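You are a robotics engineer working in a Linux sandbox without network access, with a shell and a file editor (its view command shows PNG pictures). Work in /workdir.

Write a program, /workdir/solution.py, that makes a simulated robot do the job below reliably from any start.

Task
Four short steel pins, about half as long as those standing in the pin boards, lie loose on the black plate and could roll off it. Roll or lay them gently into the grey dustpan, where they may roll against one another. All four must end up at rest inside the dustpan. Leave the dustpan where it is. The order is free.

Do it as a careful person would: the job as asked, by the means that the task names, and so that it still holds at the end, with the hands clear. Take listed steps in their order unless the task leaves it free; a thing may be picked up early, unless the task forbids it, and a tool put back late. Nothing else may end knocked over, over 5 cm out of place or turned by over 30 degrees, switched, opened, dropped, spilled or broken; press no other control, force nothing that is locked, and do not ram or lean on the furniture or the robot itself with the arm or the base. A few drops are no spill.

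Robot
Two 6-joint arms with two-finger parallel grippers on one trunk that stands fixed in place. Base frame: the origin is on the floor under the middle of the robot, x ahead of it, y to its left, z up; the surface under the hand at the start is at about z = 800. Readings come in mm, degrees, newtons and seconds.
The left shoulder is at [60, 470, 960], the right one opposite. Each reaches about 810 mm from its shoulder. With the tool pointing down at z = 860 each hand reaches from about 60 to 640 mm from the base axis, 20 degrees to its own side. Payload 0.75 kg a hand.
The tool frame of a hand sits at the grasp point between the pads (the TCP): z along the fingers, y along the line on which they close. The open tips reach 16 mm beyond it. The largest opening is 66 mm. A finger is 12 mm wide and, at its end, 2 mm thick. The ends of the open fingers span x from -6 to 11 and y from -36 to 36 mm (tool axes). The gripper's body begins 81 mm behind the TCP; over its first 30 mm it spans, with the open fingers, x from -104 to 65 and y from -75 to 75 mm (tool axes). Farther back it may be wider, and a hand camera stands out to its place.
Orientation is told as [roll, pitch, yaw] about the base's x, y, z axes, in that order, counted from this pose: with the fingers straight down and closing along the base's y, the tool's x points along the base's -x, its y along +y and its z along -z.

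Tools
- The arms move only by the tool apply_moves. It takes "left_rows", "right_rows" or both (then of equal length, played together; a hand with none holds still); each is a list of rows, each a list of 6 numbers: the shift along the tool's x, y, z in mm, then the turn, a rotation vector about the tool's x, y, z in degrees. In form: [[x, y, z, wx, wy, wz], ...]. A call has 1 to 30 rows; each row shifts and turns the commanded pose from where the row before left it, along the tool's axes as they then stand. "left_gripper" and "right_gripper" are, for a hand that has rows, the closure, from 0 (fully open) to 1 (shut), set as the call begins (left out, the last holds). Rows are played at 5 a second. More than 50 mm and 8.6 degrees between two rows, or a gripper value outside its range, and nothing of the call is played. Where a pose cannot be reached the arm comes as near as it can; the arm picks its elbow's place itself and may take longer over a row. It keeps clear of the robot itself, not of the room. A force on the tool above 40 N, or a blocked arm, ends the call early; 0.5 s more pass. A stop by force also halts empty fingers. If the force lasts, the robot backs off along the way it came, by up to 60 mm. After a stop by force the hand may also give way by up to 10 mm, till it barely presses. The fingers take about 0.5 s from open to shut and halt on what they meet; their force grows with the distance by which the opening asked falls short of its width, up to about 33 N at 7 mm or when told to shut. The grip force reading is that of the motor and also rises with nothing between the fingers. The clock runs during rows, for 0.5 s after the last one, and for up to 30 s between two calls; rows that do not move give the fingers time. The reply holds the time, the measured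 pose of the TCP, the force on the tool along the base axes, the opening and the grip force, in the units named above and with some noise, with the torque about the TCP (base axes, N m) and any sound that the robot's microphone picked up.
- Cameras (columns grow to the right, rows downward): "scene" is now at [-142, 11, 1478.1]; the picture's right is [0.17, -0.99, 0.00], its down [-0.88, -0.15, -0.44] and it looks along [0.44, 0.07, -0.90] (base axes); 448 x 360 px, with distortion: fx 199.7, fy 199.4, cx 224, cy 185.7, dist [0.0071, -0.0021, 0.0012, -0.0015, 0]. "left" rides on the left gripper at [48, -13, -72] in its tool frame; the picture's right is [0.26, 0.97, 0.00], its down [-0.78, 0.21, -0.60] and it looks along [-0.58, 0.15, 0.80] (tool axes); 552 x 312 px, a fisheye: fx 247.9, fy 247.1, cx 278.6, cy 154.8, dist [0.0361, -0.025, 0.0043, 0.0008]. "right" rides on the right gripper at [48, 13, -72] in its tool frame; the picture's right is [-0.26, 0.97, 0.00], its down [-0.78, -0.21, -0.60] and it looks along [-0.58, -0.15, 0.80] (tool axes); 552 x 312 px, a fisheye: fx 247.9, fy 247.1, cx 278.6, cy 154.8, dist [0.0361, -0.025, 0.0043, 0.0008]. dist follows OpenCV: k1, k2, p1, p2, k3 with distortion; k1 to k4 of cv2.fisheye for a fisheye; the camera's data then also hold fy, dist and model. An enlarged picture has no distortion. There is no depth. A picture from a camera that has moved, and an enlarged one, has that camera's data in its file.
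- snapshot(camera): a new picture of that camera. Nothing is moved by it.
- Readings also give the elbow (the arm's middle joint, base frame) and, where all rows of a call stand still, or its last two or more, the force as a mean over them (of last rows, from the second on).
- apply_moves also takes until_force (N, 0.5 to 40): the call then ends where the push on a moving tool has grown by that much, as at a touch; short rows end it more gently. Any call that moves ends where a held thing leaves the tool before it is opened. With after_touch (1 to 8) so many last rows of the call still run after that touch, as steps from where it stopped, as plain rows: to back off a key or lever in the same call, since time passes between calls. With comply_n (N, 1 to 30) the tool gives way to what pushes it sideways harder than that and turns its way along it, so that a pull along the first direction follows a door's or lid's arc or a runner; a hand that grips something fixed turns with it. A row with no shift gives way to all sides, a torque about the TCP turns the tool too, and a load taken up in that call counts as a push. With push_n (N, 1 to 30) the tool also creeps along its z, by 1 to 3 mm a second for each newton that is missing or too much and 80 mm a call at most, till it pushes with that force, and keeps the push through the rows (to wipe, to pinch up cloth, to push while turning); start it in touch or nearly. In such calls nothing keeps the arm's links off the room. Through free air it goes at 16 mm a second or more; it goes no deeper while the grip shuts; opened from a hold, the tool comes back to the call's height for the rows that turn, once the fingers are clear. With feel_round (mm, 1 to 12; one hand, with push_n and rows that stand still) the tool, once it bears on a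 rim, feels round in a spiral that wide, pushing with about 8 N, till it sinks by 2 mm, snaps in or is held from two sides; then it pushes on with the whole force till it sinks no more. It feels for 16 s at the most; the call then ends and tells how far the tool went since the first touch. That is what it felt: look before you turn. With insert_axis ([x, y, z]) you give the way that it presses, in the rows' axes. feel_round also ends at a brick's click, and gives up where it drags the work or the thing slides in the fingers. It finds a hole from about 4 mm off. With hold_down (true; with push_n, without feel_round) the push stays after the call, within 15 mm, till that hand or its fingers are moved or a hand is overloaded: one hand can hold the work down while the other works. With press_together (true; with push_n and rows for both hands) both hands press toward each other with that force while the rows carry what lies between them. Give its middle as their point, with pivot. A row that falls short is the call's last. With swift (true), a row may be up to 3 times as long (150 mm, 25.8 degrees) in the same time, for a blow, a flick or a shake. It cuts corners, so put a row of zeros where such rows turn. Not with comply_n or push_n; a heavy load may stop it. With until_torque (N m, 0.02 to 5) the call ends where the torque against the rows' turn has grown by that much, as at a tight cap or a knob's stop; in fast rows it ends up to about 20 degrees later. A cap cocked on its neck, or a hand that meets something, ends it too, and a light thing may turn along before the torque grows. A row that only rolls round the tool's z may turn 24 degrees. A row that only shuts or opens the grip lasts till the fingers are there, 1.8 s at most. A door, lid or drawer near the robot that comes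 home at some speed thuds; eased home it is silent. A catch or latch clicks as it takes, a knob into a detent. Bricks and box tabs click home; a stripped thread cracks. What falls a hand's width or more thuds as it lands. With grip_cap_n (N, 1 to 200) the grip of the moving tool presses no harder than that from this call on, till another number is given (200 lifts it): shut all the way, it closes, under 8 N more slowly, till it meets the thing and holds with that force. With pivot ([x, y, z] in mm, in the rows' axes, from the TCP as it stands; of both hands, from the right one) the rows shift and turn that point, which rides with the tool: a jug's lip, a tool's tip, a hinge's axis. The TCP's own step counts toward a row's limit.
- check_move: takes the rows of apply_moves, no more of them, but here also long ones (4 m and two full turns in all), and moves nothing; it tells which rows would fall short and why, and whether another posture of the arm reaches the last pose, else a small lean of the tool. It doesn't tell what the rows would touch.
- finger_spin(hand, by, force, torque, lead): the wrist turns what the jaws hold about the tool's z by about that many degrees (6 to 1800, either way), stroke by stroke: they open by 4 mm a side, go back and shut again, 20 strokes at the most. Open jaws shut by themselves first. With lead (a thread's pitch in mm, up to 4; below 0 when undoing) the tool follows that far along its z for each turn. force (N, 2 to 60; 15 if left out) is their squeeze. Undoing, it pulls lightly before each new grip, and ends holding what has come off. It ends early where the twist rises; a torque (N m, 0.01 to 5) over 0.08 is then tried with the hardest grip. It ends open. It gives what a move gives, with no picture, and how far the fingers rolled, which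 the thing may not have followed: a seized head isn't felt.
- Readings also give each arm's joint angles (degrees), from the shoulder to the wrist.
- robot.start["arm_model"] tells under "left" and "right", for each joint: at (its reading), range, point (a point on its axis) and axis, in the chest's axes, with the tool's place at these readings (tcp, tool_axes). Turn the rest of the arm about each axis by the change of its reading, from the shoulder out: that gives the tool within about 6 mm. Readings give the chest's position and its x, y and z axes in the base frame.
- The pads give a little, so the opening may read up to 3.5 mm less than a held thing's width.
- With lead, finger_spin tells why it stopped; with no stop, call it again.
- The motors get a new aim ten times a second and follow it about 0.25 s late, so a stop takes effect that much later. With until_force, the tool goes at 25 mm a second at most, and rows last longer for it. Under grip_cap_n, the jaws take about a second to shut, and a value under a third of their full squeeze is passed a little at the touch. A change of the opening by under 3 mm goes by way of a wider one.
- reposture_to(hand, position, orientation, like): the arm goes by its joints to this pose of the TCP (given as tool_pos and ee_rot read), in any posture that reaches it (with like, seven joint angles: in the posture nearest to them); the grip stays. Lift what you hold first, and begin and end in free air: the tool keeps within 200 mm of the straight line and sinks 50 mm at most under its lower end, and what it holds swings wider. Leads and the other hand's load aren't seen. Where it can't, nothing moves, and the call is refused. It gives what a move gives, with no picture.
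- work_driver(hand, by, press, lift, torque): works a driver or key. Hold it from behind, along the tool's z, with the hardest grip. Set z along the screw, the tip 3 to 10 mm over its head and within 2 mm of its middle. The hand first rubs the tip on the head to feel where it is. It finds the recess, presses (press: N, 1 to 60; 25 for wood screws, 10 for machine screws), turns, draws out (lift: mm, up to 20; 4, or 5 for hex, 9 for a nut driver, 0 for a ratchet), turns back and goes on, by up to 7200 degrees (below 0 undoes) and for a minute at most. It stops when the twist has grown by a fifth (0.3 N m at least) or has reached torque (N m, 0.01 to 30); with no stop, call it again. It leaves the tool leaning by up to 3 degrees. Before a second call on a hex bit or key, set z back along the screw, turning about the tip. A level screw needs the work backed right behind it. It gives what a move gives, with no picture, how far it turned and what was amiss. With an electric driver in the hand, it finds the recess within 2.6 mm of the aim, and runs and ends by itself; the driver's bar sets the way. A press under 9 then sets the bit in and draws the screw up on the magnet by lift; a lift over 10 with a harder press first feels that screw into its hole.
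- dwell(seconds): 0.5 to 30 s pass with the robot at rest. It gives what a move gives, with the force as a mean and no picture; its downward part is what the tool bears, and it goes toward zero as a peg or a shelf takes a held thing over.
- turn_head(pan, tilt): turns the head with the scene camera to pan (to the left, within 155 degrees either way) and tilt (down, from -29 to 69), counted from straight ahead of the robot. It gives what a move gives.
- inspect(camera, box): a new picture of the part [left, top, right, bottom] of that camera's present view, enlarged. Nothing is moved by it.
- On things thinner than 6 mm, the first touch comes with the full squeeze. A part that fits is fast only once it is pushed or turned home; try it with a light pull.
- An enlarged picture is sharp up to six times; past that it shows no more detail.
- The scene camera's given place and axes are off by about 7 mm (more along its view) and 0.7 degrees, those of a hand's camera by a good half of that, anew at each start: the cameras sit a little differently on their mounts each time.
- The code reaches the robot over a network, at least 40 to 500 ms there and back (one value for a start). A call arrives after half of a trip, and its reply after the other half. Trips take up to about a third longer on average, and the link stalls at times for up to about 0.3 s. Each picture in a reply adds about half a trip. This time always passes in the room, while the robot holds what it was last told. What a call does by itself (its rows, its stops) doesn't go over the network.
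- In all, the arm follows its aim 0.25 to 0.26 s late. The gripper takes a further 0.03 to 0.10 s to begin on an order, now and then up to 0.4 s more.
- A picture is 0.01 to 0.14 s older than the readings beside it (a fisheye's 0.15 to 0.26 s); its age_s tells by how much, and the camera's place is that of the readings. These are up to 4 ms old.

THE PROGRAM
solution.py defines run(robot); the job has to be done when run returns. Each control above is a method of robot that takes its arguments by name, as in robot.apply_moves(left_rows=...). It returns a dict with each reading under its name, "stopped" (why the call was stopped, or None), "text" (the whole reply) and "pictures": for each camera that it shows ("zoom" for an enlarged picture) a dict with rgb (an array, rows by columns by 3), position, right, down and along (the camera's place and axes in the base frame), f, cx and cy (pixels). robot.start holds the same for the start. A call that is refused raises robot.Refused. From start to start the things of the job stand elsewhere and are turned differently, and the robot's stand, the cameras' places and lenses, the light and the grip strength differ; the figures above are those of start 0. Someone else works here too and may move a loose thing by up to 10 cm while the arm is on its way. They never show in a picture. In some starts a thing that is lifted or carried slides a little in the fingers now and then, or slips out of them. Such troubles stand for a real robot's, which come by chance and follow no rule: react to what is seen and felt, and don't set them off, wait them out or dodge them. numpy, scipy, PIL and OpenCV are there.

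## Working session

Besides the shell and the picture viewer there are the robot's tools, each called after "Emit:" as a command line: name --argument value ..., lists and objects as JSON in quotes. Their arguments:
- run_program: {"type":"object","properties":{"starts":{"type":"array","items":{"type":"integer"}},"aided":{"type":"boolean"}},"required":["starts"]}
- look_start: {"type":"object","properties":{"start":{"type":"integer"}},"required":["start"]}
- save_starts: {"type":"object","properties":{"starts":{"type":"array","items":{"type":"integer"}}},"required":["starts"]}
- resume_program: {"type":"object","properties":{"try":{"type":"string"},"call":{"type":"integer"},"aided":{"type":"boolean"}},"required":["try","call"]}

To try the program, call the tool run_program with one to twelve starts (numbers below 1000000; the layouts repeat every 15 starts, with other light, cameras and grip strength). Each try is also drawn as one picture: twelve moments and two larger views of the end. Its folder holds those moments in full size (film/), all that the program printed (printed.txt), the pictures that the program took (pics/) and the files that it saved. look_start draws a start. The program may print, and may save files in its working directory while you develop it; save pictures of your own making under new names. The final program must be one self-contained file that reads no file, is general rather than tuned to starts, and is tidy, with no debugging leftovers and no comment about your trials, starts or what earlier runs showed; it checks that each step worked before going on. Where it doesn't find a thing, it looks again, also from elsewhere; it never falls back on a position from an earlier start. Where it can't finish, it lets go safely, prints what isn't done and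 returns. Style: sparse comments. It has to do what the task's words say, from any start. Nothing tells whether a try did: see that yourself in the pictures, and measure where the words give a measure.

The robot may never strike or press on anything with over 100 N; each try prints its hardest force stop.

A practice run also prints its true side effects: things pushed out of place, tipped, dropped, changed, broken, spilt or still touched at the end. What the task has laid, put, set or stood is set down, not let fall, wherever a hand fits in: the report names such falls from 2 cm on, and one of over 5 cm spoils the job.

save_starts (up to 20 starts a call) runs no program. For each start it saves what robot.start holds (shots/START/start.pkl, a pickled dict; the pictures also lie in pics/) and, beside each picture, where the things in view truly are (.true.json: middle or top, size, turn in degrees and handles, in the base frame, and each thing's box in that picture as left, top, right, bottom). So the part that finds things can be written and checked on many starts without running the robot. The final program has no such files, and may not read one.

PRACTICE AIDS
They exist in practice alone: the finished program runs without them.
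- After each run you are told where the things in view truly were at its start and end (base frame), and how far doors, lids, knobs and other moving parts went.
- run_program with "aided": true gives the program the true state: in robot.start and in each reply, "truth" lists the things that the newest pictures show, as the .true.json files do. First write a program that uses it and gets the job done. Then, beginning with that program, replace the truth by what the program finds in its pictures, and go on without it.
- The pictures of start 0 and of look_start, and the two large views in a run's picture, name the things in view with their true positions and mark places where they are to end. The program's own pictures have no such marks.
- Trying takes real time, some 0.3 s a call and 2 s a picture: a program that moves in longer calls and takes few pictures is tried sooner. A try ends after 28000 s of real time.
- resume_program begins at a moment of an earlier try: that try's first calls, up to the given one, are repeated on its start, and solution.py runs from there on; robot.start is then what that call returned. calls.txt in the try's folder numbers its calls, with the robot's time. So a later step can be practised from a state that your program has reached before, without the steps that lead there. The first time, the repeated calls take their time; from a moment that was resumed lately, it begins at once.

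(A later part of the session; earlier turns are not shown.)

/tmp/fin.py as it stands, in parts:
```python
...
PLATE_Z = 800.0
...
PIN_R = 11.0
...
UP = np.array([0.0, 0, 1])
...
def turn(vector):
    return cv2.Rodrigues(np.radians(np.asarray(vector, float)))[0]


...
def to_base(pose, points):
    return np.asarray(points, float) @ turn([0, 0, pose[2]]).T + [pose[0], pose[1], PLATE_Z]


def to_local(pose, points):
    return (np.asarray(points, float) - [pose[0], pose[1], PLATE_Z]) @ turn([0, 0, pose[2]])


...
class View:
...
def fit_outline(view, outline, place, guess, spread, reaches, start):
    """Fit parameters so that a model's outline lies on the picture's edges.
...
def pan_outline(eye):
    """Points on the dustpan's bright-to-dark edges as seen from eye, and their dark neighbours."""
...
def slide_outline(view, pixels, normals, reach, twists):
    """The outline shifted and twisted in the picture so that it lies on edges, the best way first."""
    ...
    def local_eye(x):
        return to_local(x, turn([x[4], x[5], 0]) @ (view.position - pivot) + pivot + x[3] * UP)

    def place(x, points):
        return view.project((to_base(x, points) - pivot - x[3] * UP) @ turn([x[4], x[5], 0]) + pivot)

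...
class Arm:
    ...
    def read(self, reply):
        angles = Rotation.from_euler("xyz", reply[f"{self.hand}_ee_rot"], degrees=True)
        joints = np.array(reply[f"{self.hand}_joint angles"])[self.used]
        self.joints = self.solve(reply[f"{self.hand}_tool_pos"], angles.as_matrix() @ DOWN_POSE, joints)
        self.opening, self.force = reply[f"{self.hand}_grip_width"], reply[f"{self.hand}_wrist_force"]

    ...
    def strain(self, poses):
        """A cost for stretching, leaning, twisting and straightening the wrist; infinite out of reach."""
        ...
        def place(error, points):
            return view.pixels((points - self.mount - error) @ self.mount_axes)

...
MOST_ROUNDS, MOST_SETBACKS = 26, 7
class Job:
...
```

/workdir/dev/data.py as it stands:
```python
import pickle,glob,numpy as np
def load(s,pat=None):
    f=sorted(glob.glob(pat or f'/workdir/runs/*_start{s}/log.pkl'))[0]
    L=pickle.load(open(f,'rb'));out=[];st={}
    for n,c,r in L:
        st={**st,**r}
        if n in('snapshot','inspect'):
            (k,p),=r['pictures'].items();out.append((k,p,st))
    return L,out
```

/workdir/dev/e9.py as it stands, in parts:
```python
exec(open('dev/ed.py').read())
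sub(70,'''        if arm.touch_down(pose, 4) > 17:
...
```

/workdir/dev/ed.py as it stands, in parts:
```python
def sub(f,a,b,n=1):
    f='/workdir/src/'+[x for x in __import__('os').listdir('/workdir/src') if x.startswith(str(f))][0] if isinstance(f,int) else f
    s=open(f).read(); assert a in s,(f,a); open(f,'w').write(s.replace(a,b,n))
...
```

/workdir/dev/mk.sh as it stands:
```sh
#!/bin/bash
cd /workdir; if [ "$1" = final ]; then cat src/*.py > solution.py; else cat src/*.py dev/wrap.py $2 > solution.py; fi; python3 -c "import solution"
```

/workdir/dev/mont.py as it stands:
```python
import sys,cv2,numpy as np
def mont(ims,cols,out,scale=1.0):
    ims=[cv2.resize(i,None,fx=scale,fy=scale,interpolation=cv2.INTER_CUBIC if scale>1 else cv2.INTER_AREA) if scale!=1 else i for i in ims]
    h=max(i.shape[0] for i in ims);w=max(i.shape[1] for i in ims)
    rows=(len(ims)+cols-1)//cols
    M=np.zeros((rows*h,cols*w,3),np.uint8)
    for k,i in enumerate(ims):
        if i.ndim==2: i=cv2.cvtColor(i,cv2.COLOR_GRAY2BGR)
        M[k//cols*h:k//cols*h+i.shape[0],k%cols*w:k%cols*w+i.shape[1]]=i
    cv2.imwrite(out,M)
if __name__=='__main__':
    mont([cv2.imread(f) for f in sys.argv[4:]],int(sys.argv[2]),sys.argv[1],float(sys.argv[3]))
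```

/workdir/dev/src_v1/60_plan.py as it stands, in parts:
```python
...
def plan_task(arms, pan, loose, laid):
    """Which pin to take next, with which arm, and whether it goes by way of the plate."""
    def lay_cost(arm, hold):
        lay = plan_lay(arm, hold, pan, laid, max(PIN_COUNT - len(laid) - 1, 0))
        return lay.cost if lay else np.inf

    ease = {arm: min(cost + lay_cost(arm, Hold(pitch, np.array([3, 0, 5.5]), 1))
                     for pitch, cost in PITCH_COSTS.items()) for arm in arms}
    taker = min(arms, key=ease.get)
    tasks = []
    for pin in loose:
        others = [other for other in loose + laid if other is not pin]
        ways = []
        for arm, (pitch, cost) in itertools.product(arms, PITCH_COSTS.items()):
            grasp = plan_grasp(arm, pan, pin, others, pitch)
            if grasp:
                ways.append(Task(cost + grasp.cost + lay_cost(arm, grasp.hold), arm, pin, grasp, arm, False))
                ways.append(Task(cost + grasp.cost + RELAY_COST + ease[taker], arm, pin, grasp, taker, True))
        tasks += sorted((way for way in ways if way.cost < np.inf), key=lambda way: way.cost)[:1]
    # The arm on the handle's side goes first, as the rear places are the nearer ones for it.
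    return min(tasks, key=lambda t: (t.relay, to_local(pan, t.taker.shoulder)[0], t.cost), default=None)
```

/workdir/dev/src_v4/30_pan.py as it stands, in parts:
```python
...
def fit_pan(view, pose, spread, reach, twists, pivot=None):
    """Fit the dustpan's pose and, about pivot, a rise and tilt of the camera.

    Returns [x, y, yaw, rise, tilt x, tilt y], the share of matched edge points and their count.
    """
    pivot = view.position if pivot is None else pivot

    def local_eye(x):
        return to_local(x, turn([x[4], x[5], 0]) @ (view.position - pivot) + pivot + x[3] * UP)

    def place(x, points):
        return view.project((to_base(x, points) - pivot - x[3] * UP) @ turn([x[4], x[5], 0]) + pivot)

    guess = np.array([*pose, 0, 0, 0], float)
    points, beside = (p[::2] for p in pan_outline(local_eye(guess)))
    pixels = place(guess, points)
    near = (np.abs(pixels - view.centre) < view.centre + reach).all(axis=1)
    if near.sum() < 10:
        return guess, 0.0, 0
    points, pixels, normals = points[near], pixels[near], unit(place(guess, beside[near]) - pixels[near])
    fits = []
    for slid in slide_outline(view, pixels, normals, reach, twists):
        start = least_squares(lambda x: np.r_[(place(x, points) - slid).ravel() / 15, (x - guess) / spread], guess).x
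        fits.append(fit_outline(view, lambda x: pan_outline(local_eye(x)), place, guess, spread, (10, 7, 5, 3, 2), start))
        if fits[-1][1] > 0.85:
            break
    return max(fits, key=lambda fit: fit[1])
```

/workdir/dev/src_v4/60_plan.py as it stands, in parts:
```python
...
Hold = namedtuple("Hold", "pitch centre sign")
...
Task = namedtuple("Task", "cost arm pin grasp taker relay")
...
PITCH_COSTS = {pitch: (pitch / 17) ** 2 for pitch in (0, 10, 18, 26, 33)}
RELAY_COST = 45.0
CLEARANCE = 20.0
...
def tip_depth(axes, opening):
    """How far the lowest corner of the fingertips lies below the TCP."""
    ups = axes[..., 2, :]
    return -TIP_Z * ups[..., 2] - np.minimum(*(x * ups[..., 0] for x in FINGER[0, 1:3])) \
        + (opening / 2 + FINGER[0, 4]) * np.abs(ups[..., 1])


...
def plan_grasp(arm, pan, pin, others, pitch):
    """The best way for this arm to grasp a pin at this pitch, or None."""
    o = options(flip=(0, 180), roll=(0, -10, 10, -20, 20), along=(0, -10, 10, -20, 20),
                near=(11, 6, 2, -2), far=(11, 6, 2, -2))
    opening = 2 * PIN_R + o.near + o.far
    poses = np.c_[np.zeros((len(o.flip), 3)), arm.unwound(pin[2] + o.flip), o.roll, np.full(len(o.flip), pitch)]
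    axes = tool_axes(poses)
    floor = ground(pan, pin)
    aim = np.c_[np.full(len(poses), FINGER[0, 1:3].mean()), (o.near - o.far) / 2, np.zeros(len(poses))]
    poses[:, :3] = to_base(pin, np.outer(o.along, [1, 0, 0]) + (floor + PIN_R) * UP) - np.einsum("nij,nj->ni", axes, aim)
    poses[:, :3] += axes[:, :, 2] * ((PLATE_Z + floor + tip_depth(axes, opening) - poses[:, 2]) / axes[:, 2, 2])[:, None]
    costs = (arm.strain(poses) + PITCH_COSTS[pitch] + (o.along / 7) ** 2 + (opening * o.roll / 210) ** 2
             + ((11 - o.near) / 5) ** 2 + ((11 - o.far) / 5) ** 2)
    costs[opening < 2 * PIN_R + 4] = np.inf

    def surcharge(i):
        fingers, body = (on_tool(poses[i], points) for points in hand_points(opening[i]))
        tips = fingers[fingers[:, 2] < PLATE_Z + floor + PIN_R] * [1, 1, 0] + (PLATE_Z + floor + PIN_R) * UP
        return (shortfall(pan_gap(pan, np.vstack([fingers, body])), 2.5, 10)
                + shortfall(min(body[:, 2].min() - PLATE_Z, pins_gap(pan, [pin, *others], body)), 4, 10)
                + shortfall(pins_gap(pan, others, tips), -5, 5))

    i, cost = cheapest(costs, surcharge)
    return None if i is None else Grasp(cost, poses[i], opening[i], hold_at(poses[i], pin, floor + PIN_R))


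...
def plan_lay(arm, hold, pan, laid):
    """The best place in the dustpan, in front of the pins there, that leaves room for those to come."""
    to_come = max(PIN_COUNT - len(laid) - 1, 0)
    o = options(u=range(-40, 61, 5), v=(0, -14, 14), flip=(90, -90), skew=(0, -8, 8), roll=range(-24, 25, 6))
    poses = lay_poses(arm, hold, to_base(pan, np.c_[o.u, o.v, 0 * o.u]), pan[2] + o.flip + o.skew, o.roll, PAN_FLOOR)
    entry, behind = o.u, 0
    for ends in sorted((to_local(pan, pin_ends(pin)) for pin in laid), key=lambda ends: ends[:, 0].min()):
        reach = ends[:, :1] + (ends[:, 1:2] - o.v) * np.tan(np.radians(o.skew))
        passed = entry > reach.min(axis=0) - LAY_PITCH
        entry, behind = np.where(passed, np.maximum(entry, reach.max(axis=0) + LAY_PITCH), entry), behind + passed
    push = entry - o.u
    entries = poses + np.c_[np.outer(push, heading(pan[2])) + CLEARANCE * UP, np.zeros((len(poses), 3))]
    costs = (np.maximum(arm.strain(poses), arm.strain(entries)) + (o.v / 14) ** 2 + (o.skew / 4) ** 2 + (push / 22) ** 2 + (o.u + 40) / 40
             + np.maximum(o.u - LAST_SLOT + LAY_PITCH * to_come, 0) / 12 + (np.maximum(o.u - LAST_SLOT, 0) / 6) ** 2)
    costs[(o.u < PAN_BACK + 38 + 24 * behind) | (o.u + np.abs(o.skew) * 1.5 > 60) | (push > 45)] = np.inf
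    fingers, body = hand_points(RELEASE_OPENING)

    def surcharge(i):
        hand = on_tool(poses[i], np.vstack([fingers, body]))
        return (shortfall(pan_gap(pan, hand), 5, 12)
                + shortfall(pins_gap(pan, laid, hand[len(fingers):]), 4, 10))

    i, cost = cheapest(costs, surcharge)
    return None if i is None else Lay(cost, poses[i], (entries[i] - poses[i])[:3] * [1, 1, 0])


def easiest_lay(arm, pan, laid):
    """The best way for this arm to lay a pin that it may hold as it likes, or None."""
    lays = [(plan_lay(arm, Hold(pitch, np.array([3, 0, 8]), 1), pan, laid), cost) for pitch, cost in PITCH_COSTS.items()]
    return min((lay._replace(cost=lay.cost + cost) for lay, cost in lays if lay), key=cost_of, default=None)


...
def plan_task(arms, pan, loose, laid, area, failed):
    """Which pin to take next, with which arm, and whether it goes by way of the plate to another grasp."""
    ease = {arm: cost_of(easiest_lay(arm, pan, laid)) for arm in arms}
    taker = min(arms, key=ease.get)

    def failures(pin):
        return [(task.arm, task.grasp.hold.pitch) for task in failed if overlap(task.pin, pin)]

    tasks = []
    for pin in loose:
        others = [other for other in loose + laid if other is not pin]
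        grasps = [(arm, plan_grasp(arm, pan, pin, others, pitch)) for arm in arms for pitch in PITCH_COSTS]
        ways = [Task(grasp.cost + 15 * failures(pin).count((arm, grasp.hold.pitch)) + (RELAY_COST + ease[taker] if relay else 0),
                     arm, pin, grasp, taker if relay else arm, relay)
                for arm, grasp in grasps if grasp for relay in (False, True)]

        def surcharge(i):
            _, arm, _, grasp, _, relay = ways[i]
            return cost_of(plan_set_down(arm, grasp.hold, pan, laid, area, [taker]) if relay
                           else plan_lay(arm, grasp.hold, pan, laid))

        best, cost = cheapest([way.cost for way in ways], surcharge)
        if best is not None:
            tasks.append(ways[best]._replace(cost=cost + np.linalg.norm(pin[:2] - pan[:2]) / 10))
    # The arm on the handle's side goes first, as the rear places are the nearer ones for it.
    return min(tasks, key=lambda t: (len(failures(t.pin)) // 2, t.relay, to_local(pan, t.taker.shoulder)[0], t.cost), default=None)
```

View /workdir/dev/m1.png

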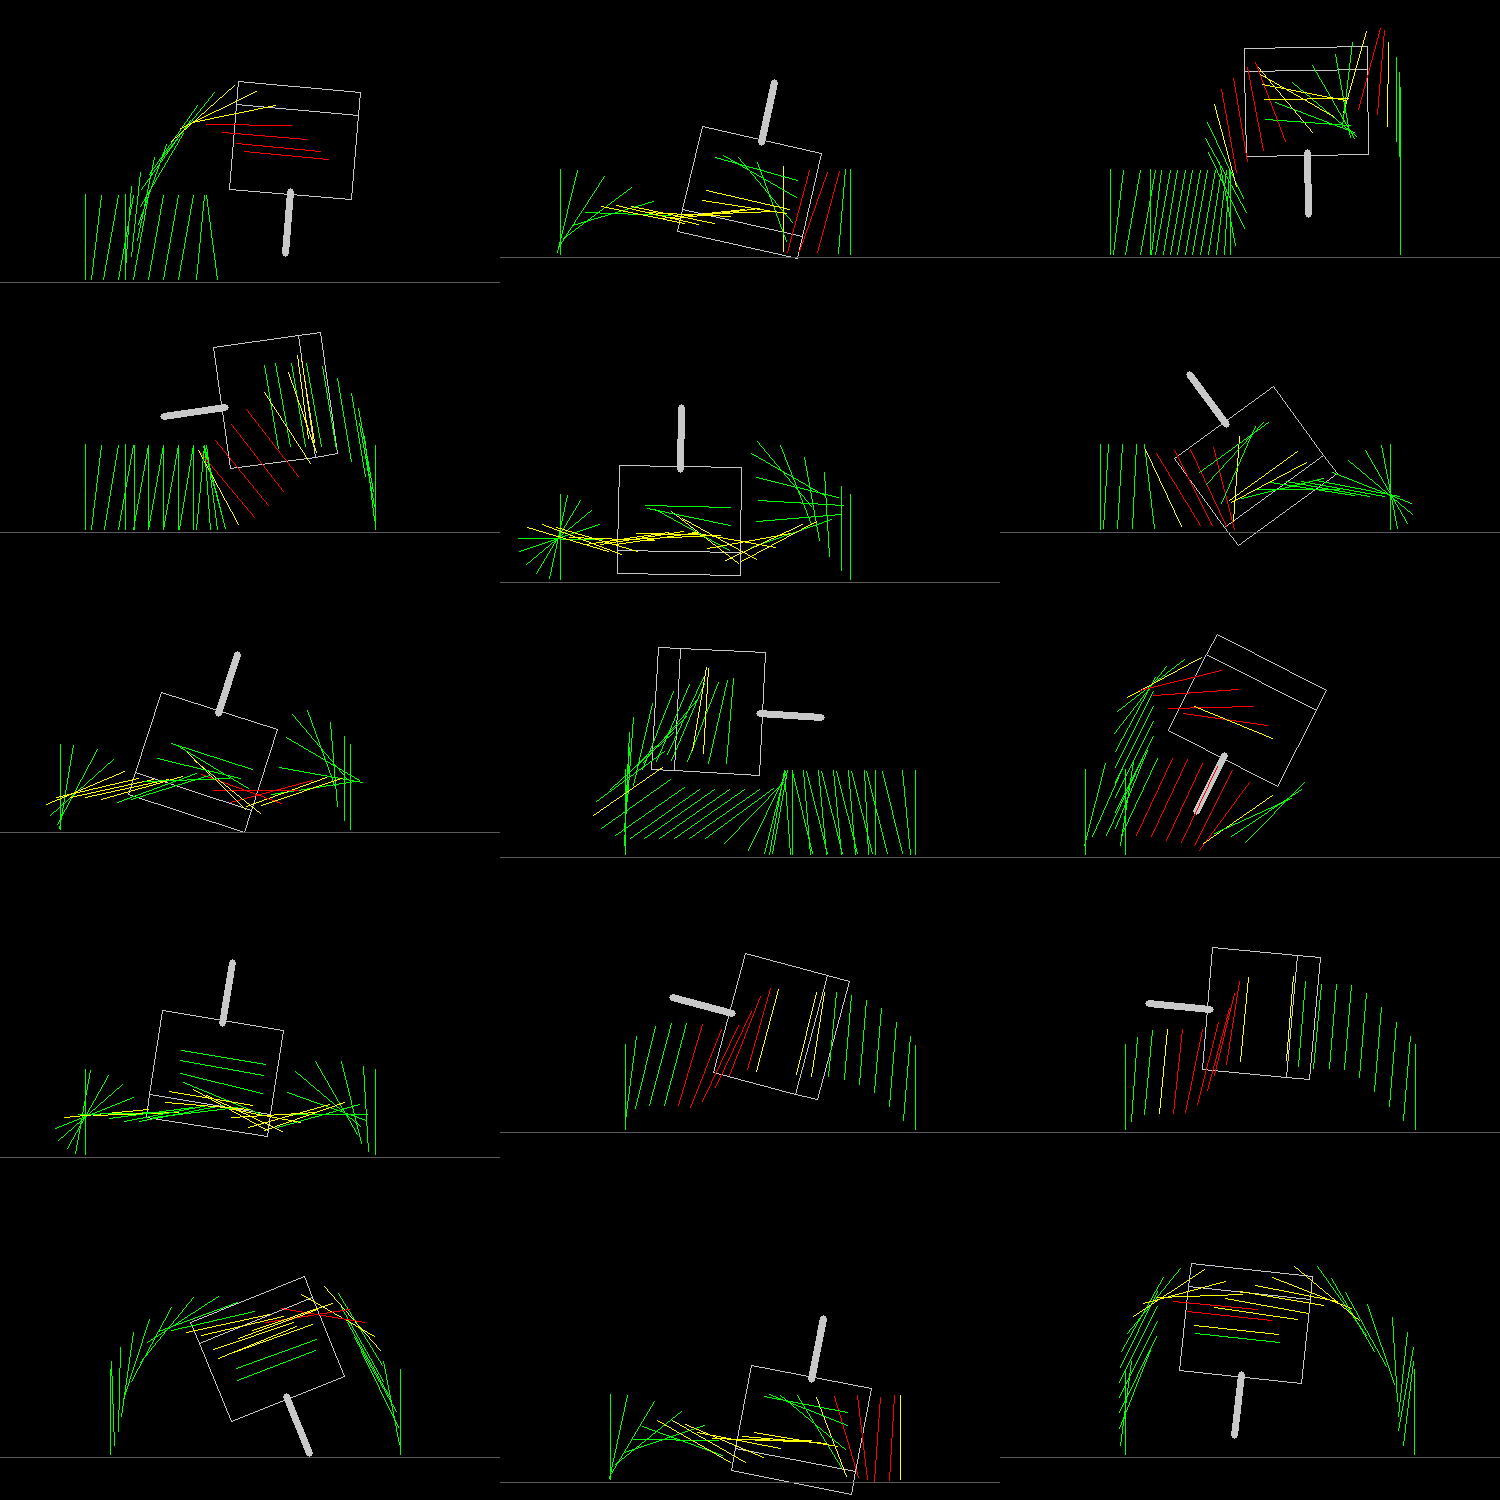

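```bash
cd /workdir; cat dev/ed.py; python3 - <<'E'
exec(open('dev/ed.py').read())
sub(30,'''    fits = []
    for slid in slide_outline(view, pixels, normals, reach, twists):
        start = least_squares(lambda x: np.r_[(place(x, points) - slid).ravel() / 15, (x - guess) / spread], guess).x
        fits.append(fit_outline(view, lambda x: pan_outline(local_eye(x)), place, guess, spread, (10, 7, 5, 3, 2), start))
''','''    fits = []
    for slid in slide_outline(view, pixels, normals, reach, twists):
        start = least_squares(lambda x: np.r_[(place(x, points) - slid).ravel() / 15, (x - guess) / spread], guess).x
        fits.append(fit_outline(view, outline, place, guess, spread, (10, 7, 5, 3, 2), start))
''')
sub(30,'''    def local_eye(x):
        return to_local(x, turn([x[4], x[5], 0]) @ (view.position - pivot) + pivot + x[3] * UP)
''','''    def outline(x):
        return pan_outline(to_local(x, turn([x[4], x[5], 0]) @ (view.position - pivot) + pivot + x[3] * UP))
''')
sub(30,"pan_outline(local_eye(guess))","outline(guess)")
sub(60,'''    poses[:, :3] = to_base(pin, np.outer(o.along, [1, 0, 0]) + (floor + PIN_R) * UP) - np.einsum("nij,nj->ni", axes, aim)
    poses[:, :3] += axes[:, :, 2] * ((PLATE_Z + floor + tip_depth(axes, opening) - poses[:, 2]) / axes[:, 2, 2])[:, None]
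''','''    spots = to_base(pin, np.outer(o.along, [1, 0, 0]) + (floor + PIN_R) * UP) - np.einsum("nij,nj->ni", axes, aim)
    advance = (PLATE_Z + floor + tip_depth(axes, opening) - spots[:, 2]) / axes[:, 2, 2]
    poses[:, :3] = spots + advance[:, None] * axes[:, :, 2]
''')
sub(60,'''    costs = (np.maximum(arm.strain(poses), arm.strain(entries)) + (o.v / 14) ** 2 + (o.skew / 4) ** 2 + (push / 22) ** 2 + (o.u + 40) / 40
             + np.maximum(''','''    costs = (np.maximum(arm.strain(poses), arm.strain(entries))
             + (o.v / 14) ** 2 + (o.skew / 4) ** 2 + (push / 22) ** 2 + (o.u + 40) / 40
             + np.maximum(''')
sub(60,'''    lays = [(plan_lay(arm, Hold(pitch, np.array([3, 0, 8]), 1), pan, laid), cost) for pitch, cost in PITCH_COSTS.items()]
''','''    centre = np.array([3, 0, 8])
    lays = [(plan_lay(arm, Hold(pitch, centre, 1), pan, laid), cost) for pitch, cost in PITCH_COSTS.items()]
''')
sub(60,'''        ways = [Task(grasp.cost + 15 * failures(pin).count((arm, grasp.hold.pitch)) + (RELAY_COST + ease[taker] if relay else 0),
                     arm, pin, grasp, taker if relay else arm, relay)
                for arm, grasp in grasps if grasp for relay in (False, True)]
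''','''        ways = []
        for arm, pitch in itertools.product(arms, PITCH_COSTS):
            grasp = plan_grasp(arm, pan, pin, others, pitch)
            if grasp:
                cost = grasp.cost + RETRY_COST * failures(pin).count((arm, pitch))
                ways += [Task(cost, arm, pin, grasp, arm, False),
                         Task(cost + RELAY_COST + ease[taker], arm, pin, grasp, taker, True)]
''')
sub(60,'''        grasps = [(arm, plan_grasp(arm, pan, pin, others, pitch)) for arm in arms for pitch in PITCH_COSTS]
''','')
sub(60,"RELAY_COST = 45.0","RELAY_COST, RETRY_COST = 45.0, 15.0")
sub(60,'''    # The arm on the handle's side goes first, as the rear places are the nearer ones for it.
    return min(tasks, key=lambda t: (len(failures(t.pin)) // 2, t.relay, to_local(pan, t.taker.shoulder)[0], t.cost), default=None)
''','''    return min(tasks, key=urgency, default=None)
''')
sub(60,'''    tasks = []
    for pin in loose:''','''    def urgency(task):
        """The arm on the handle's side goes first, as the rear places are the nearer ones for it."""
        return len(failures(task.pin)) // 2, task.relay, to_local(pan, task.taker.shoulder)[0], task.cost

    tasks = []
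    for pin in loose:''')
E
awk 'length>120 {print FILENAME": "FNR": "length}' src/*.py; dev/mk.sh; sed -n '/^def plan_task/,$p' src/60_plan.py; python3 dev/c4.py 10 11 12
```

```text
def sub(f,a,b,n=1):
    f='/workdir/src/'+[x for x in __import__('os').listdir('/workdir/src') if x.startswith(str(f))][0] if isinstance(f,int) else f
    s=open(f).read(); assert a in s,(f,a); open(f,'w').write(s.replace(a,b,n))
def between(f,a,b,new):
    f='/workdir/src/'+[x for x in __import__('os').listdir('/workdir/src') if x.startswith(str(f))][0] if isinstance(f,int) else f
    s=open(f).read(); i=s.index(a); j=s.index(b,i+1) if b else len(s); open(f,'w').write(s[:i]+new+s[j:])
def plan_task(arms, pan, loose, laid, area, failed):
    """Which pin to take next, with which arm, and whether it goes by way of the plate to another grasp."""
    ease = {arm: cost_of(easiest_lay(arm, pan, laid)) for arm in arms}
    taker = min(arms, key=ease.get)

    def failures(pin):
        return [(task.arm, task.grasp.hold.pitch) for task in failed if overlap(task.pin, pin)]

    def urgency(task):
        """The arm on the handle's side goes first, as the rear places are the nearer ones for it."""
        return len(failures(task.pin)) // 2, task.relay, to_local(pan, task.taker.shoulder)[0], task.cost

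    tasks = []
    for pin in loose:
        others = [other for other in loose + laid if other is not pin]
        ways = []
        for arm, pitch in itertools.product(arms, PITCH_COSTS):
            grasp = plan_grasp(arm, pan, pin, others, pitch)
            if grasp:
                cost = grasp.cost + RETRY_COST * failures(pin).count((arm, pitch))
                ways += [Task(cost, arm, pin, grasp, arm, False),
                         Task(cost + RELAY_COST + ease[taker], arm, pin, grasp, taker, True)]

        def surcharge(i):
            _, arm, _, grasp, _, relay = ways[i]
            return cost_of(plan_set_down(arm, grasp.hold, pan, laid, area, [taker]) if relay
                           else plan_lay(arm, grasp.hold, pan, laid))

        best, cost = cheapest([way.cost for way in ways], surcharge)
        if best is not None:
            tasks.append(ways[best]._replace(cost=cost + np.linalg.norm(pin[:2] - pan[:2]) / 10))
    return min(tasks, key=urgency, default=None)


10 [ 533.  -38. -105.]
   l   c60 g3.4 w44.0 r0.0 lay [-15. -24.  26.] [  0. -14.] push0 st562/565 len330 hmax66 >48:181
   l   c102 g19.7 w39.0 r10.0 lay [-23. -24.  33.] [  5. -14.] push37 st547/570 len429 hmax66 >48:212
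   r   c32 g1.2 w44.0 r0.0 lay [-15.  12.  18.] [40. -0.] push7 st538/537 len208 hmax46 >48:0
   r   c38 g1.1 w44.0 r0.0 lay [-15.  12.  18.] [50.  0.] push21 st530/526 len260 hmax46 >48:0
   4.3s
11 [555.   3. -95.]
   l   c46 g3.4 w44.0 r0.0 lay [ -5. -24.  26.] [  0. -14.] push0 st549/552 len302 hmax66 >48:186
   l   c80 g8.1 w39.0 r10.0 lay [ -5. -24.  26.] [  5. -14.] push26 st549/570 len406 hmax66 >48:191
   r   c41 g1.2 w44.0 r0.0 lay [-5. 24. 18.] [ 45. -14.] push0 st538/540 len254 hmax25 >48:0
   r   c47 g1.1 w44.0 r0.0 lay [-5. 24. 18.] [50.  0.] push26 st544/536 len305 hmax46 >48:0
   2.6s
12 [458. -45.  22.]
   r   c32 g0.4 w44.0 r0.0 lay [112.  -6.  10.] [-15.  -0.] push0 st536/542 len454 hmax51 >48:60
   r   c41 g0.3 w44.0 r0.0 lay [112. -18.  10.] [-0. -0.] push16 st511/544 len493 hmax47 >48:0
   l   c35 g2.5 w44.0 r0.0 lay [-68.  18.  26.] [15. 14.] push16 st536/544 len381 hmax46 >48:0
   l   c48 g6.7 w44.0 r0.0 lay [-68.  18.  26.] [40. 14.] push6 st543/549 len407 hmax46 >48:0
   3.0s
```

```bash
cd /workdir; cat dev/h_rare.py; ls dev/h_*.py
```

```text
# ---- rare path tests
PANS = np.array([(473,-88),(420,-5),(551,-114),(575,-26),(365,140),(469,3),(480,86),(556,57),(536,17),(458,66),(533,-38),(555,3),(458,-45),(346,-108),(507,10)])
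def layout():
    P = [t for t in TR['truth'] if 'top' in t and t['name'] == 'dustpan'][0]
    return int(np.linalg.norm(PANS - P['top'][:2], axis=1).argmin())
_run2 = run
def run(robot):
    global ROUNDS, plan_lay
    TR['truth'] = robot.start['truth']; TR['t'] = 0
    L = layout(); C = {'n': 0}
    if L in (0, 4):
        ts = Job.take_stock
        Job.take_stock = lambda j, o, i: ts(j, [], i)
        hook(Job, 'search', lambda r, j: say('SEARCH', *j.loose, truth()))
    if L in (1, 12):
        pl = Job.lay_in_pan
        def lay_in_pan(j, arm):
            C['n'] += 1
            if C['n'] not in (1, 4): return pl(j, arm)
            lay = plan_lay(arm, j.hold, j.pan, j.laid)
            u = to_local(j.pan, held_pin(lay.pose, j.hold).mean(axis=0))[0]
            lay = lay._replace(pose=shifted(lay.pose, ((78 if C['n'] == 1 else 100) - u) * heading(j.pan[2])), push=np.zeros(3))
            j.carry(arm, lay); j.laid.append(j.put_down(arm, lay.pose, lay.push))
        Job.lay_in_pan = lay_in_pan
    if L == 5:
        ROUNDS = 4
        def fail(j, arm, *a):
            if C['n'] == 0: arm.move(shifted(arm.pose, 40 * UP), step=7)
            C['n'] += 1
            raise Setback('test')
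        Job.lay_in_pan = Job.set_aside = fail
    if L in (9, 7):
        sv = Job.survey
        def survey(j):
            j.overview = None; sv(j)
        Job.survey = survey
    _run2(robot)
dev/h_drop.py
dev/h_lean.py
dev/h_peek.py
dev/h_rare.py
```

```bash
cd /workdir; python3 - <<'E'
exec(open('dev/ed.py').read())
f='dev/h_rare.py'
sub(f,"global ROUNDS, plan_lay","global MOST_ROUNDS, pins_on_plate")
sub(f,'''        ts = Job.take_stock
        Job.take_stock = lambda j, o, i: ts(j, [], i)
''','''        pp = pins_on_plate
        pins_on_plate = lambda chart, least_seen: pp(chart, least_seen) if least_seen > 0.5 else []
''')
sub(f,"        ROUNDS = 4","        MOST_ROUNDS = 4")
sub(f,"if L in (0, 4):","if L in (0, 4, 10):")
E
dev/mk.sh dev dev/h_rare.py
```

```text
(no output)
```

Emit:
run_program --starts '[165,169,170,174,175]' --aided true

```text
start 165: the program ran to its end; ended at 263 s after 158 calls; force stops 0; side effects: none; picture: runs/022_start165/film.png
truly, at the start (base frame, mm): short locating pin middle [306.0, 250.0, 811.0], turned -90.0 degrees; dustpan top [473.0, -88.0, 805.0], turned -5.0 degrees; short locating pin middle [305.0, -250.0, 811.0], turned -90.0 degrees; short locating pin middle [306.0, 330.0, 811.0], turned -90.0 degrees; short locating pin middle [305.0, -330.0, 811.0], turned -90.0 degrees; dustpan middle [435.0, -85.0, 832.0], turned -5.0 degrees; locating pin middle [693.0, -197.0, 1010.0], turned -90.0 degrees; marker pen middle [550.0, -420.0, 809.0], turned -90.0 degrees
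truly, at the end (base frame, mm): short locating pin middle [306.0, 250.0, 811.0], turned -90.0 degrees; dustpan top [473.0, -88.0, 805.0], turned -5.0 degrees; short locating pin middle [466.0, -88.0, 815.0], turned -5.0 degrees; short locating pin middle [425.0, -77.0, 814.0], turned -12.0 degrees; short locating pin middle [513.0, -95.0, 815.0], turned -5.0 degrees; marker pen middle [550.0, -420.0, 809.0], turned -90.0 degrees
truly, parts that move: long blank flange turns from -100 (shut) to 100 (open) degrees: 0 at the start, 0 to 0 on the way, 0 at the end; long blank flange turns from -100 (shut) to 100 (open) degrees: -0 at the start, -0 to -0 on the way, -0 at the end; long blank flange turns from -100 (shut) to 100 (open) degrees: 0 at the start, 0 to 0 on the way, 0 at the end
[158] All four pins lie in the dustpan.
[158] END pan[473. -88.  -5.] (306,250,11) in(-7,-1,15) in(-49,7,14 a-7) in(40,-3,15) maxF 30

start 169: the program ran to its end; ended at 368 s after 208 calls; force stops 0; side effects: none; picture: runs/022_start169/film.png
truly, at the start (base frame, mm): short locating pin middle [306.0, 300.0, 811.0], turned -90.0 degrees; dustpan top [365.0, 140.0, 805.0], turned 179.0 degrees; short locating pin middle [305.0, -200.0, 811.0], turned -90.0 degrees; short locating pin middle [306.0, 380.0, 811.0], turned -90.0 degrees; short locating pin middle [305.0, -280.0, 811.0], turned -90.0 degrees; dustpan middle [403.0, 139.0, 832.0], turned 179.0 degrees; locating pin middle [693.0, -147.0, 1010.0], turned -90.0 degrees
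truly, at the end (base frame, mm): short locating pin middle [397.0, 135.0, 814.0], turned -178.0 degrees; dustpan top [364.0, 140.0, 805.0], turned 179.0 degrees; short locating pin middle [371.0, 121.0, 815.0], turned 179.0 degrees; short locating pin middle [421.0, 133.0, 814.0], turned 0.0 degrees; short locating pin middle [326.0, 128.0, 815.0], turned -1.0 degrees; dustpan middle [402.0, 139.0, 832.0], turned 179.0 degrees; marker pen middle [550.0, -370.0, 809.0], turned -90.0 degrees
truly, parts that move: long blank flange turns from -100 (shut) to 100 (open) degrees: -0 at the start, -0 to -0 on the way, -0 at the end; long blank flange turns from -100 (shut) to 100 (open) degrees: 0 at the start, 0 to 0 on the way, 0 at the end
[208] All four pins lie in the dustpan.
[208] END pan[364. 140. 179.] in(-33,4,14 a3) in(-7,19,15) in(-57,6,14 a1) in(38,13,15) maxF 24

start 170: the program ran to its end; ended at 77 s after 56 calls; force stops 0; side effects: none; picture: runs/022_start170/film.png
truly, at the start (base frame, mm): short locating pin middle [406.0, 300.0, 811.0], turned -90.0 degrees; dustpan top [469.0, 3.0, 805.0], turned -144.0 degrees; short locating pin middle [406.0, -200.0, 811.0], turned -90.0 degrees; short locating pin middle [406.0, 380.0, 811.0], turned -90.0 degrees; short locating pin middle [406.0, -280.0, 811.0], turned -90.0 degrees; dustpan middle [500.0, 25.0, 832.0], turned -144.0 degrees
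truly, at the end (base frame, mm): short locating pin middle [408.0, 299.0, 811.0], turned -90.0 degrees; dustpan top [469.0, 3.0, 805.0], turned -144.0 degrees; short locating pin middle [406.0, -200.0, 811.0], turned -90.0 degrees; short locating pin middle [406.0, 380.0, 811.0], turned -90.0 degrees; short locating pin middle [406.0, -280.0, 811.0], turned -90.0 degrees
[34] Setback: test.
[56] Not done: 4 of the four pins did not get into the dustpan.
[56] END pan[ 469.    3. -144.] (408,299,11) (406,-200,11) (406,380,11) (406,-280,11) maxF 20

start 174: the program ran to its end; ended at 272 s after 189 calls; force stops 0; side effects: none; picture: runs/022_start174/film.png
truly, at the start (base frame, mm): short locating pin middle [356.0, 250.0, 811.0], turned -90.0 degrees; dustpan top [458.0, 66.0, 805.0], turned 171.0 degrees; short locating pin middle [356.0, -250.0, 811.0], turned -90.0 degrees; short locating pin middle [356.0, 330.0, 811.0], turned -90.0 degrees; short locating pin middle [356.0, -330.0, 811.0], turned -90.0 degrees; dustpan middle [495.0, 60.0, 832.0], turned 171.0 degrees
truly, at the end (base frame, mm): short locating pin middle [463.0, 64.0, 815.0], turned 171.0 degrees; dustpan top [456.0, 66.0, 805.0], turned 171.0 degrees; short locating pin middle [517.0, 41.0, 814.0], turned 166.0 degrees; short locating pin middle [405.0, 75.0, 815.0], turned 171.0 degrees; short locating pin middle [434.0, 59.0, 815.0], turned -13.0 degrees
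[60] Setback: the pin is no longer where it was.
[117] Setback: stopped in row 12 (left hand): the held thing left the tool; the commanded pose is now the measured one.
[189] All four pins lie in the dustpan.
[189] END pan[456.  66. 171.] in(-7,1,15) in(-64,15,14 a-5) in(52,-1,15) in(21,10,15 a-4) maxF 25

start 175: the program ran to its end; ended at 385 s after 233 calls; force stops 0; side effects: none; picture: runs/022_start175/film.png
truly, at the start (base frame, mm): short locating pin middle [406.0, 250.0, 811.0], turned -90.0 degrees; dustpan top [533.0, -38.0, 805.0], turned -105.0 degrees; short locating pin middle [406.0, -250.0, 811.0], turned -90.0 degrees; short locating pin middle [406.0, 330.0, 811.0], turned -90.0 degrees; short locating pin middle [406.0, -330.0, 811.0], turned -90.0 degrees; dustpan middle [543.0, -1.0, 832.0], turned -105.0 degrees
truly, at the end (base frame, mm): short locating pin middle [533.0, -22.0, 815.0], turned 71.0 degrees; dustpan top [533.0, -39.0, 805.0], turned -105.0 degrees; short locating pin middle [528.0, -48.0, 815.0], turned -105.0 degrees; short locating pin middle [556.0, 8.0, 814.0], turned 71.0 degrees; short locating pin middle [525.0, -77.0, 815.0], turned -105.0 degrees
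[41] Setback: the pin is no longer where it was.
[233] All four pins lie in the dustpan.
[233] END pan[ 533.  -39. -105.] in(-16,-4,15 a-4) in(10,-3,15) in(-51,10,14 a-4) in(39,2,15) maxF 31
```

```bash
cd /workdir; grep -E -A1 "SURVEY|SEARCH" runs/022_start165/trace.txt | cut -c1-260; tail -22 runs/022_start165/trace.txt | cut -c1-200; ls runs/022_start165/pics | tail -8; cat dev/p1.py; cat dev/lib.py
```

```text
[7 7s] SURVEY [466.9 -95.1  -5.5] loose laid 
      truth pan[473. -88.  -5.] (306,250,11) (305,-250,11) (306,330,11) (305,-330,11)
--
[20 27s] SURVEY [473.2 -90.9  -5.5] loose laid 
      truth pan[473. -88.  -5.] (306,250,11) (305,-250,11) (306,330,11) (305,-330,11)
--
[23 32s] SEARCH [299.5 337.5  -0.2] pan[473. -88.  -5.] (306,250,11) (305,-250,11) (306,330,11) (305,-330,11)
[23 32s] TASK left [299.5 337.5  -0.2] cost82  [297.2 333.2 821.2  -0.2  10.   26. ] 39.0
--
[62 101s] SURVEY [473.3 -91.   -5.5] loose laid [-4.  8.  0.] [-70.  -8.   0.] 
      truth pan[473. -88.  -5.] (306,250,11) (305,-250,11) in(-5,4,14 a1) (305,-330,11)
--
[71 118s] SEARCH [ 304.  -244.9    0. ] pan[473. -88.  -5.] (306,250,11) (305,-250,11) in(-5,4,14 a1) (305,-330,11)
[71 118s] TASK right [ 304.  -244.9    0. ] cost26  [ 305.7 -244.9  817.1    0.     0.    10. ] 44.0
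--
[111 186s] SURVEY [473.3 -90.9  -5.5] loose laid [-4.   7.9  0. ] [-70.   -8.1   0. ] [14.6 -6.9  0. ] 
      truth pan[473. -88.  -5.] (306,250,11) in(13,-2,15) in(-49,7,14 a-7) (305,-330,11)
--
[123 207s] SEARCH [ 300.5 -333.9   -0.2] pan[473. -88.  -5.] (306,250,11) in(13,-2,15) in(-49,7,14 a-7) (305,-330,11)
[123 207s] TASK right [ 300.5 -333.9   -0.2] cost34  [ 302.2 -333.9  817.1   -0.2    0.    10. ] 44.0
--
[158 263s] SURVEY [473.2 -90.9  -5.5] loose laid [-5. -8.  0.] [43. -8.  0.] [61. -0.  0.] [-71.   0.   0.] 
      truth pan[473. -88.  -5.] (306,250,11) in(-7,-1,15) in(-49,7,14 a-7) in(40,-3,15)
[138 233s] CARRIED believed [45.8 -3.4 52.2] pan[473. -88.  -5.] (306,250,11) in(13,-2,15) in(-49,7,14 a-7) in(47,-5,53 a-1)
[139 234s]    move r [ 516.3 -100.   838.6   84.5  -12.    10.1] err [ 2.   2.4  2.1  0.2 -0.2  0.4] F7 Fz4 w21.0 
[140 236s]    move r [510.7 -99.5 832.6  84.5 -12.   10.1] err [ 0.2 -4.1 -5.  -0.   0.2 -0.3] F28 Fz-6 w21.0 pan[473. -88.  -5.] (306,250,11) in(14,-2,15 a-1) in(-49,7,14 a-7) in(42,-5,20 a0 t91)
[141 237s]    move r [510.7 -99.5 830.6  84.5 -12.   10.1] err [-0.4 -2.3 -2.6 -0.1 -0.2 -0.4] F12 Fz2 w21.0 pan[473. -88.  -5.] (306,250,11) in(13,-1,15 a-1) in(-49,7,14 a-7) in(40,-3,20)
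[142 238s]    move r [510.7 -99.5 827.6  84.5 -12.   10.1] err [-0.2 -2.   0.3 -0.2 -0.2 -0.3] F9 Fz5 w21.0 pan[473. -88.  -5.] (306,250,11) in(13,-1,15 a-1) in(-49,7,14 a-7) in(40,-3,20 a0 t91)
[143 239s]    move r [510.7 -99.5 824.6  84.5 -12.   10.1] err [ 0.6 -1.8  2.3 -0.3 -0.5  0. ] F11 Fz5 w21.0 pan[473. -88.  -5.] (306,250,11) in(13,-1,15) in(-49,7,14 a-7) in(41,-2,19 a0 t91)
[144 240s]    move r [510.7 -99.5 821.6  84.5 -12.   10.1] err [ 0.8 -1.7  4.9 -0.3 -0.6  0.1] F7 Fz7 w21.0 pan[473. -88.  -5.] (306,250,11) in(13,0,15) in(-49,7,14 a-7) in(42,-2,19 a0 t91)
[145 241s]    move r [510.7 -99.5 818.6  84.5 -12.   10.1] err [ 1.5 -1.7  5.2 -0.3 -0.5  0.1] F7 Fz6 w21.0 pan[473. -88.  -5.] (306,250,11) in(12,0,15 a-1) in(-49,7,14 a-7) in(42,-2,16 a0 t91)
[146 242s]    move r [510.7 -99.5 815.6  84.5 -12.   10.1] err [ 2.  -1.3  7.4 -0.4 -0.7  0.3] F9 Fz9 w21.0 pan[473. -88.  -5.] (306,250,11) in(-1,-0,15) in(-49,7,14 a-7) in(43,-2,15)
[146 242s]    touch -3.6
[147 244s]    move r [510.7 -99.5 827.   84.5 -12.   10.1] err [-0.6 -2.6 -3.2 -0.   0.1 -0.3] F11 Fz-10 w21.0 pan[473. -88.  -5.] (306,250,11) in(-7,-1,15) in(-49,7,14 a-7) in(40,-3,16 a0 t89)
[148 245s]    grip 29.0 29.0 pan[473. -88.  -5.] (306,250,11) in(-7,-1,15) in(-49,7,14 a-7) in(40,-3,15)
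[149 246s]    move r [ 504.6 -101.1  854.9   84.5  -12.    10. ] err [ 1.3 -0.3  0.6  0.2 -0.2  0.1] F14 Fz-6 w29.0 
[150 248s]    move r [ 493.2 -110.1  910.    84.6  -12.2   10.1] err [-1.   1.2  0.2 -0.4 -0.  -0.3] F25 Fz-2 w29.0 
[151 252s]    move r [ 190. -430. 1060.    0.    0.    0.] err [-3.8 -1.6 -3.1  0.2  0.8  0.5] F12 Fz6 w29.0 
[155 258s]    move l [436.5 -20.8 903.2 -87.4  23.   32.2] err [-13.7  -5.4  -2.2  -0.7  -0.4  -0.2] F17 Fz2 w29.1 
[156 259s]    move l [436.5 -20.8 903.2 -87.4  23.   32.2] err [ 0.6 -1.6 -0.7 -0.2  0.1  0. ] F20 Fz-0 w29.1 
[158 263s]    move l [ 190.  430. 1060.    0.    0.    0.] err [ 2.3 -1.3  0.3  0.5 -0.2  0.4] F11 Fz5 w29.1 
[158 263s] SURVEY [473.2 -90.9  -5.5] loose laid [-5. -8.  0.] [43. -8.  0.] [61. -0.  0.] [-71.   0.   0.] 
      truth pan[473. -88.  -5.] (306,250,11) in(-7,-1,15) in(-49,7,14 a-7) in(40,-3,15)
[158 263s] >>> All four pins lie in the dustpan.
[158 263s] >>> END pan[473. -88.  -5.] (306,250,11) in(-7,-1,15) in(-49,7,14 a-7) in(40,-3,15) maxF 30
182_zoom.json
182_zoom.png
183_zoom.json
183_zoom.png
184_zoom.json
184_zoom.png
188_left.json
188_left.png
exec(open('/workdir/dev/s1.py').read().split("if __name__")[0])
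import glob,pickle
def unpack(d,pan):
    v=View.__new__(View); v.__dict__.update(d); v.level=v.level.astype(np.float32); return Sight(v,pan)
def cases(pat):
    for f in sorted(glob.glob(f'/workdir/runs/{pat}/trace.pkl')):
        r=f.split('/')[3]; LOG,N=load(r)
        for n in N:
            if n['kind']=='peek':
                k=max(i for i in range(n['call']+1) if LOG[i][0]=='snapshot')
                T=[t for i in range(k-8,k+1) for t in [LOG[i][2].get('truth')] if t and any(x['name']=='dustpan' and 'top' in x for x in t)]
                T=[x for x in N if x['kind']=='survey' and x['call']>=n['call']][0]['truth']
                T=[LOG[i][2]['truth'] for i in range(k) if LOG[i][0]=='inspect'][-1]
                P=[t for t in T if t['name']=='dustpan' and 'top' in t][0]; pan=np.array([*P['top'][:2],P['yaw']])
                tr=[np.r_[to_local(pan,t['centre'])[:2],wrap(t['yaw']-pan[2],180)] for t in T if t['name'].startswith('short') and in_pan(pan,[*t['centre'][:2],0])]
                yield r,LOG[k][1]['camera'],pic(LOG,k),unpack(*n['now']),unpack(*n['empty']),sorted(tr,key=lambda t:t[0])
def rel(pan,p): return np.r_[to_local(pan, to_base(p, [0, 0, 0]))[:2], wrap(p[2] - pan[2] - 90, 180)]
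if __name__=='__main__':
    ims=[]
    for r,h,p,now,empty,tr in cases(sys.argv[1]):
        got=sorted([rel(now.pan,p) for p in pins_in_pan(now,empty,0.3) if well_inside(now.pan,p)],key=lambda t:t[0])
        print(r[9:],h[0],'true',[round(t[0]) for t in tr],'got',[(round(g[0]),round(g[2])) for g in got], '' if len(tr)==len(got) else '<<<')
        if len(tr)==4: ims.append(cv2.resize(p['rgb'][...,::-1],(414,234)))
    while len(ims)%3: ims.append(ims[0]*0)
    cv2.imwrite('/tmp/p1.png',np.vstack([np.hstack(ims[i:i+3]) for i in range(0,len(ims),3)]))
import glob,sys
sys.path.insert(0,'/workdir/dev')
exec(''.join(open(f).read() for f in sorted(glob.glob('/workdir/src/*.py'))))
from mont import mont
from data import *
import time
np.set_printoptions(suppress=True,linewidth=200,precision=1)
def rot_of(rpy): return Rotation.from_euler('xyz',rpy,degrees=True).as_matrix()@DOWN_POSE
def bgr(p): return np.ascontiguousarray(p['rgb'][:,:,::-1])
def dots(im,px,col,S=1):
    for u in px:
        if np.abs(u).max()<3000: cv2.circle(im,tuple(int(round((a+.5)*S-.5)) for a in u),1 if S>1 else 0,col,-1)
def mount_of(start,h):
    m=start['arm_model'][h];R=Rotation.from_matrix(np.array(m['tool_axes']).T).as_matrix();v=View(start['pictures'][h])
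    return R.T@(v.position-start[h+'_tool_pos']),R.T@v.axes
def trace(s,run='*'):
    f=sorted(glob.glob(f'/workdir/runs/{run}_start{s}/trace.pkl'))[-1];LOG,N=pickle.load(open(f,'rb'))
    for n,k,r in LOG:
        for p in r.get('pictures',{}).values(): p['rgb']=cv2.imdecode(p['rgb'],1)
    return LOG,N
def pic(LOG,i): return list(LOG[i][2]['pictures'].values())[0]
def fitsize(im,w=552): return cv2.resize(im,(w,int(im.shape[0]*w/im.shape[1])),interpolation=cv2.INTER_CUBIC)
def look_view(L,n):
    v=View(pic(L,n['call']));v.position,v.axes=n['view']
    sec=finger_sections(np.linspace(TIP_Z,-70,10))
    for side,i in itertools.product((1,-1),range(9)): v.hide(on_tool(n['pose'],finger_corners(n['w'],side,sec[i:i+2])),4)
    return v
```

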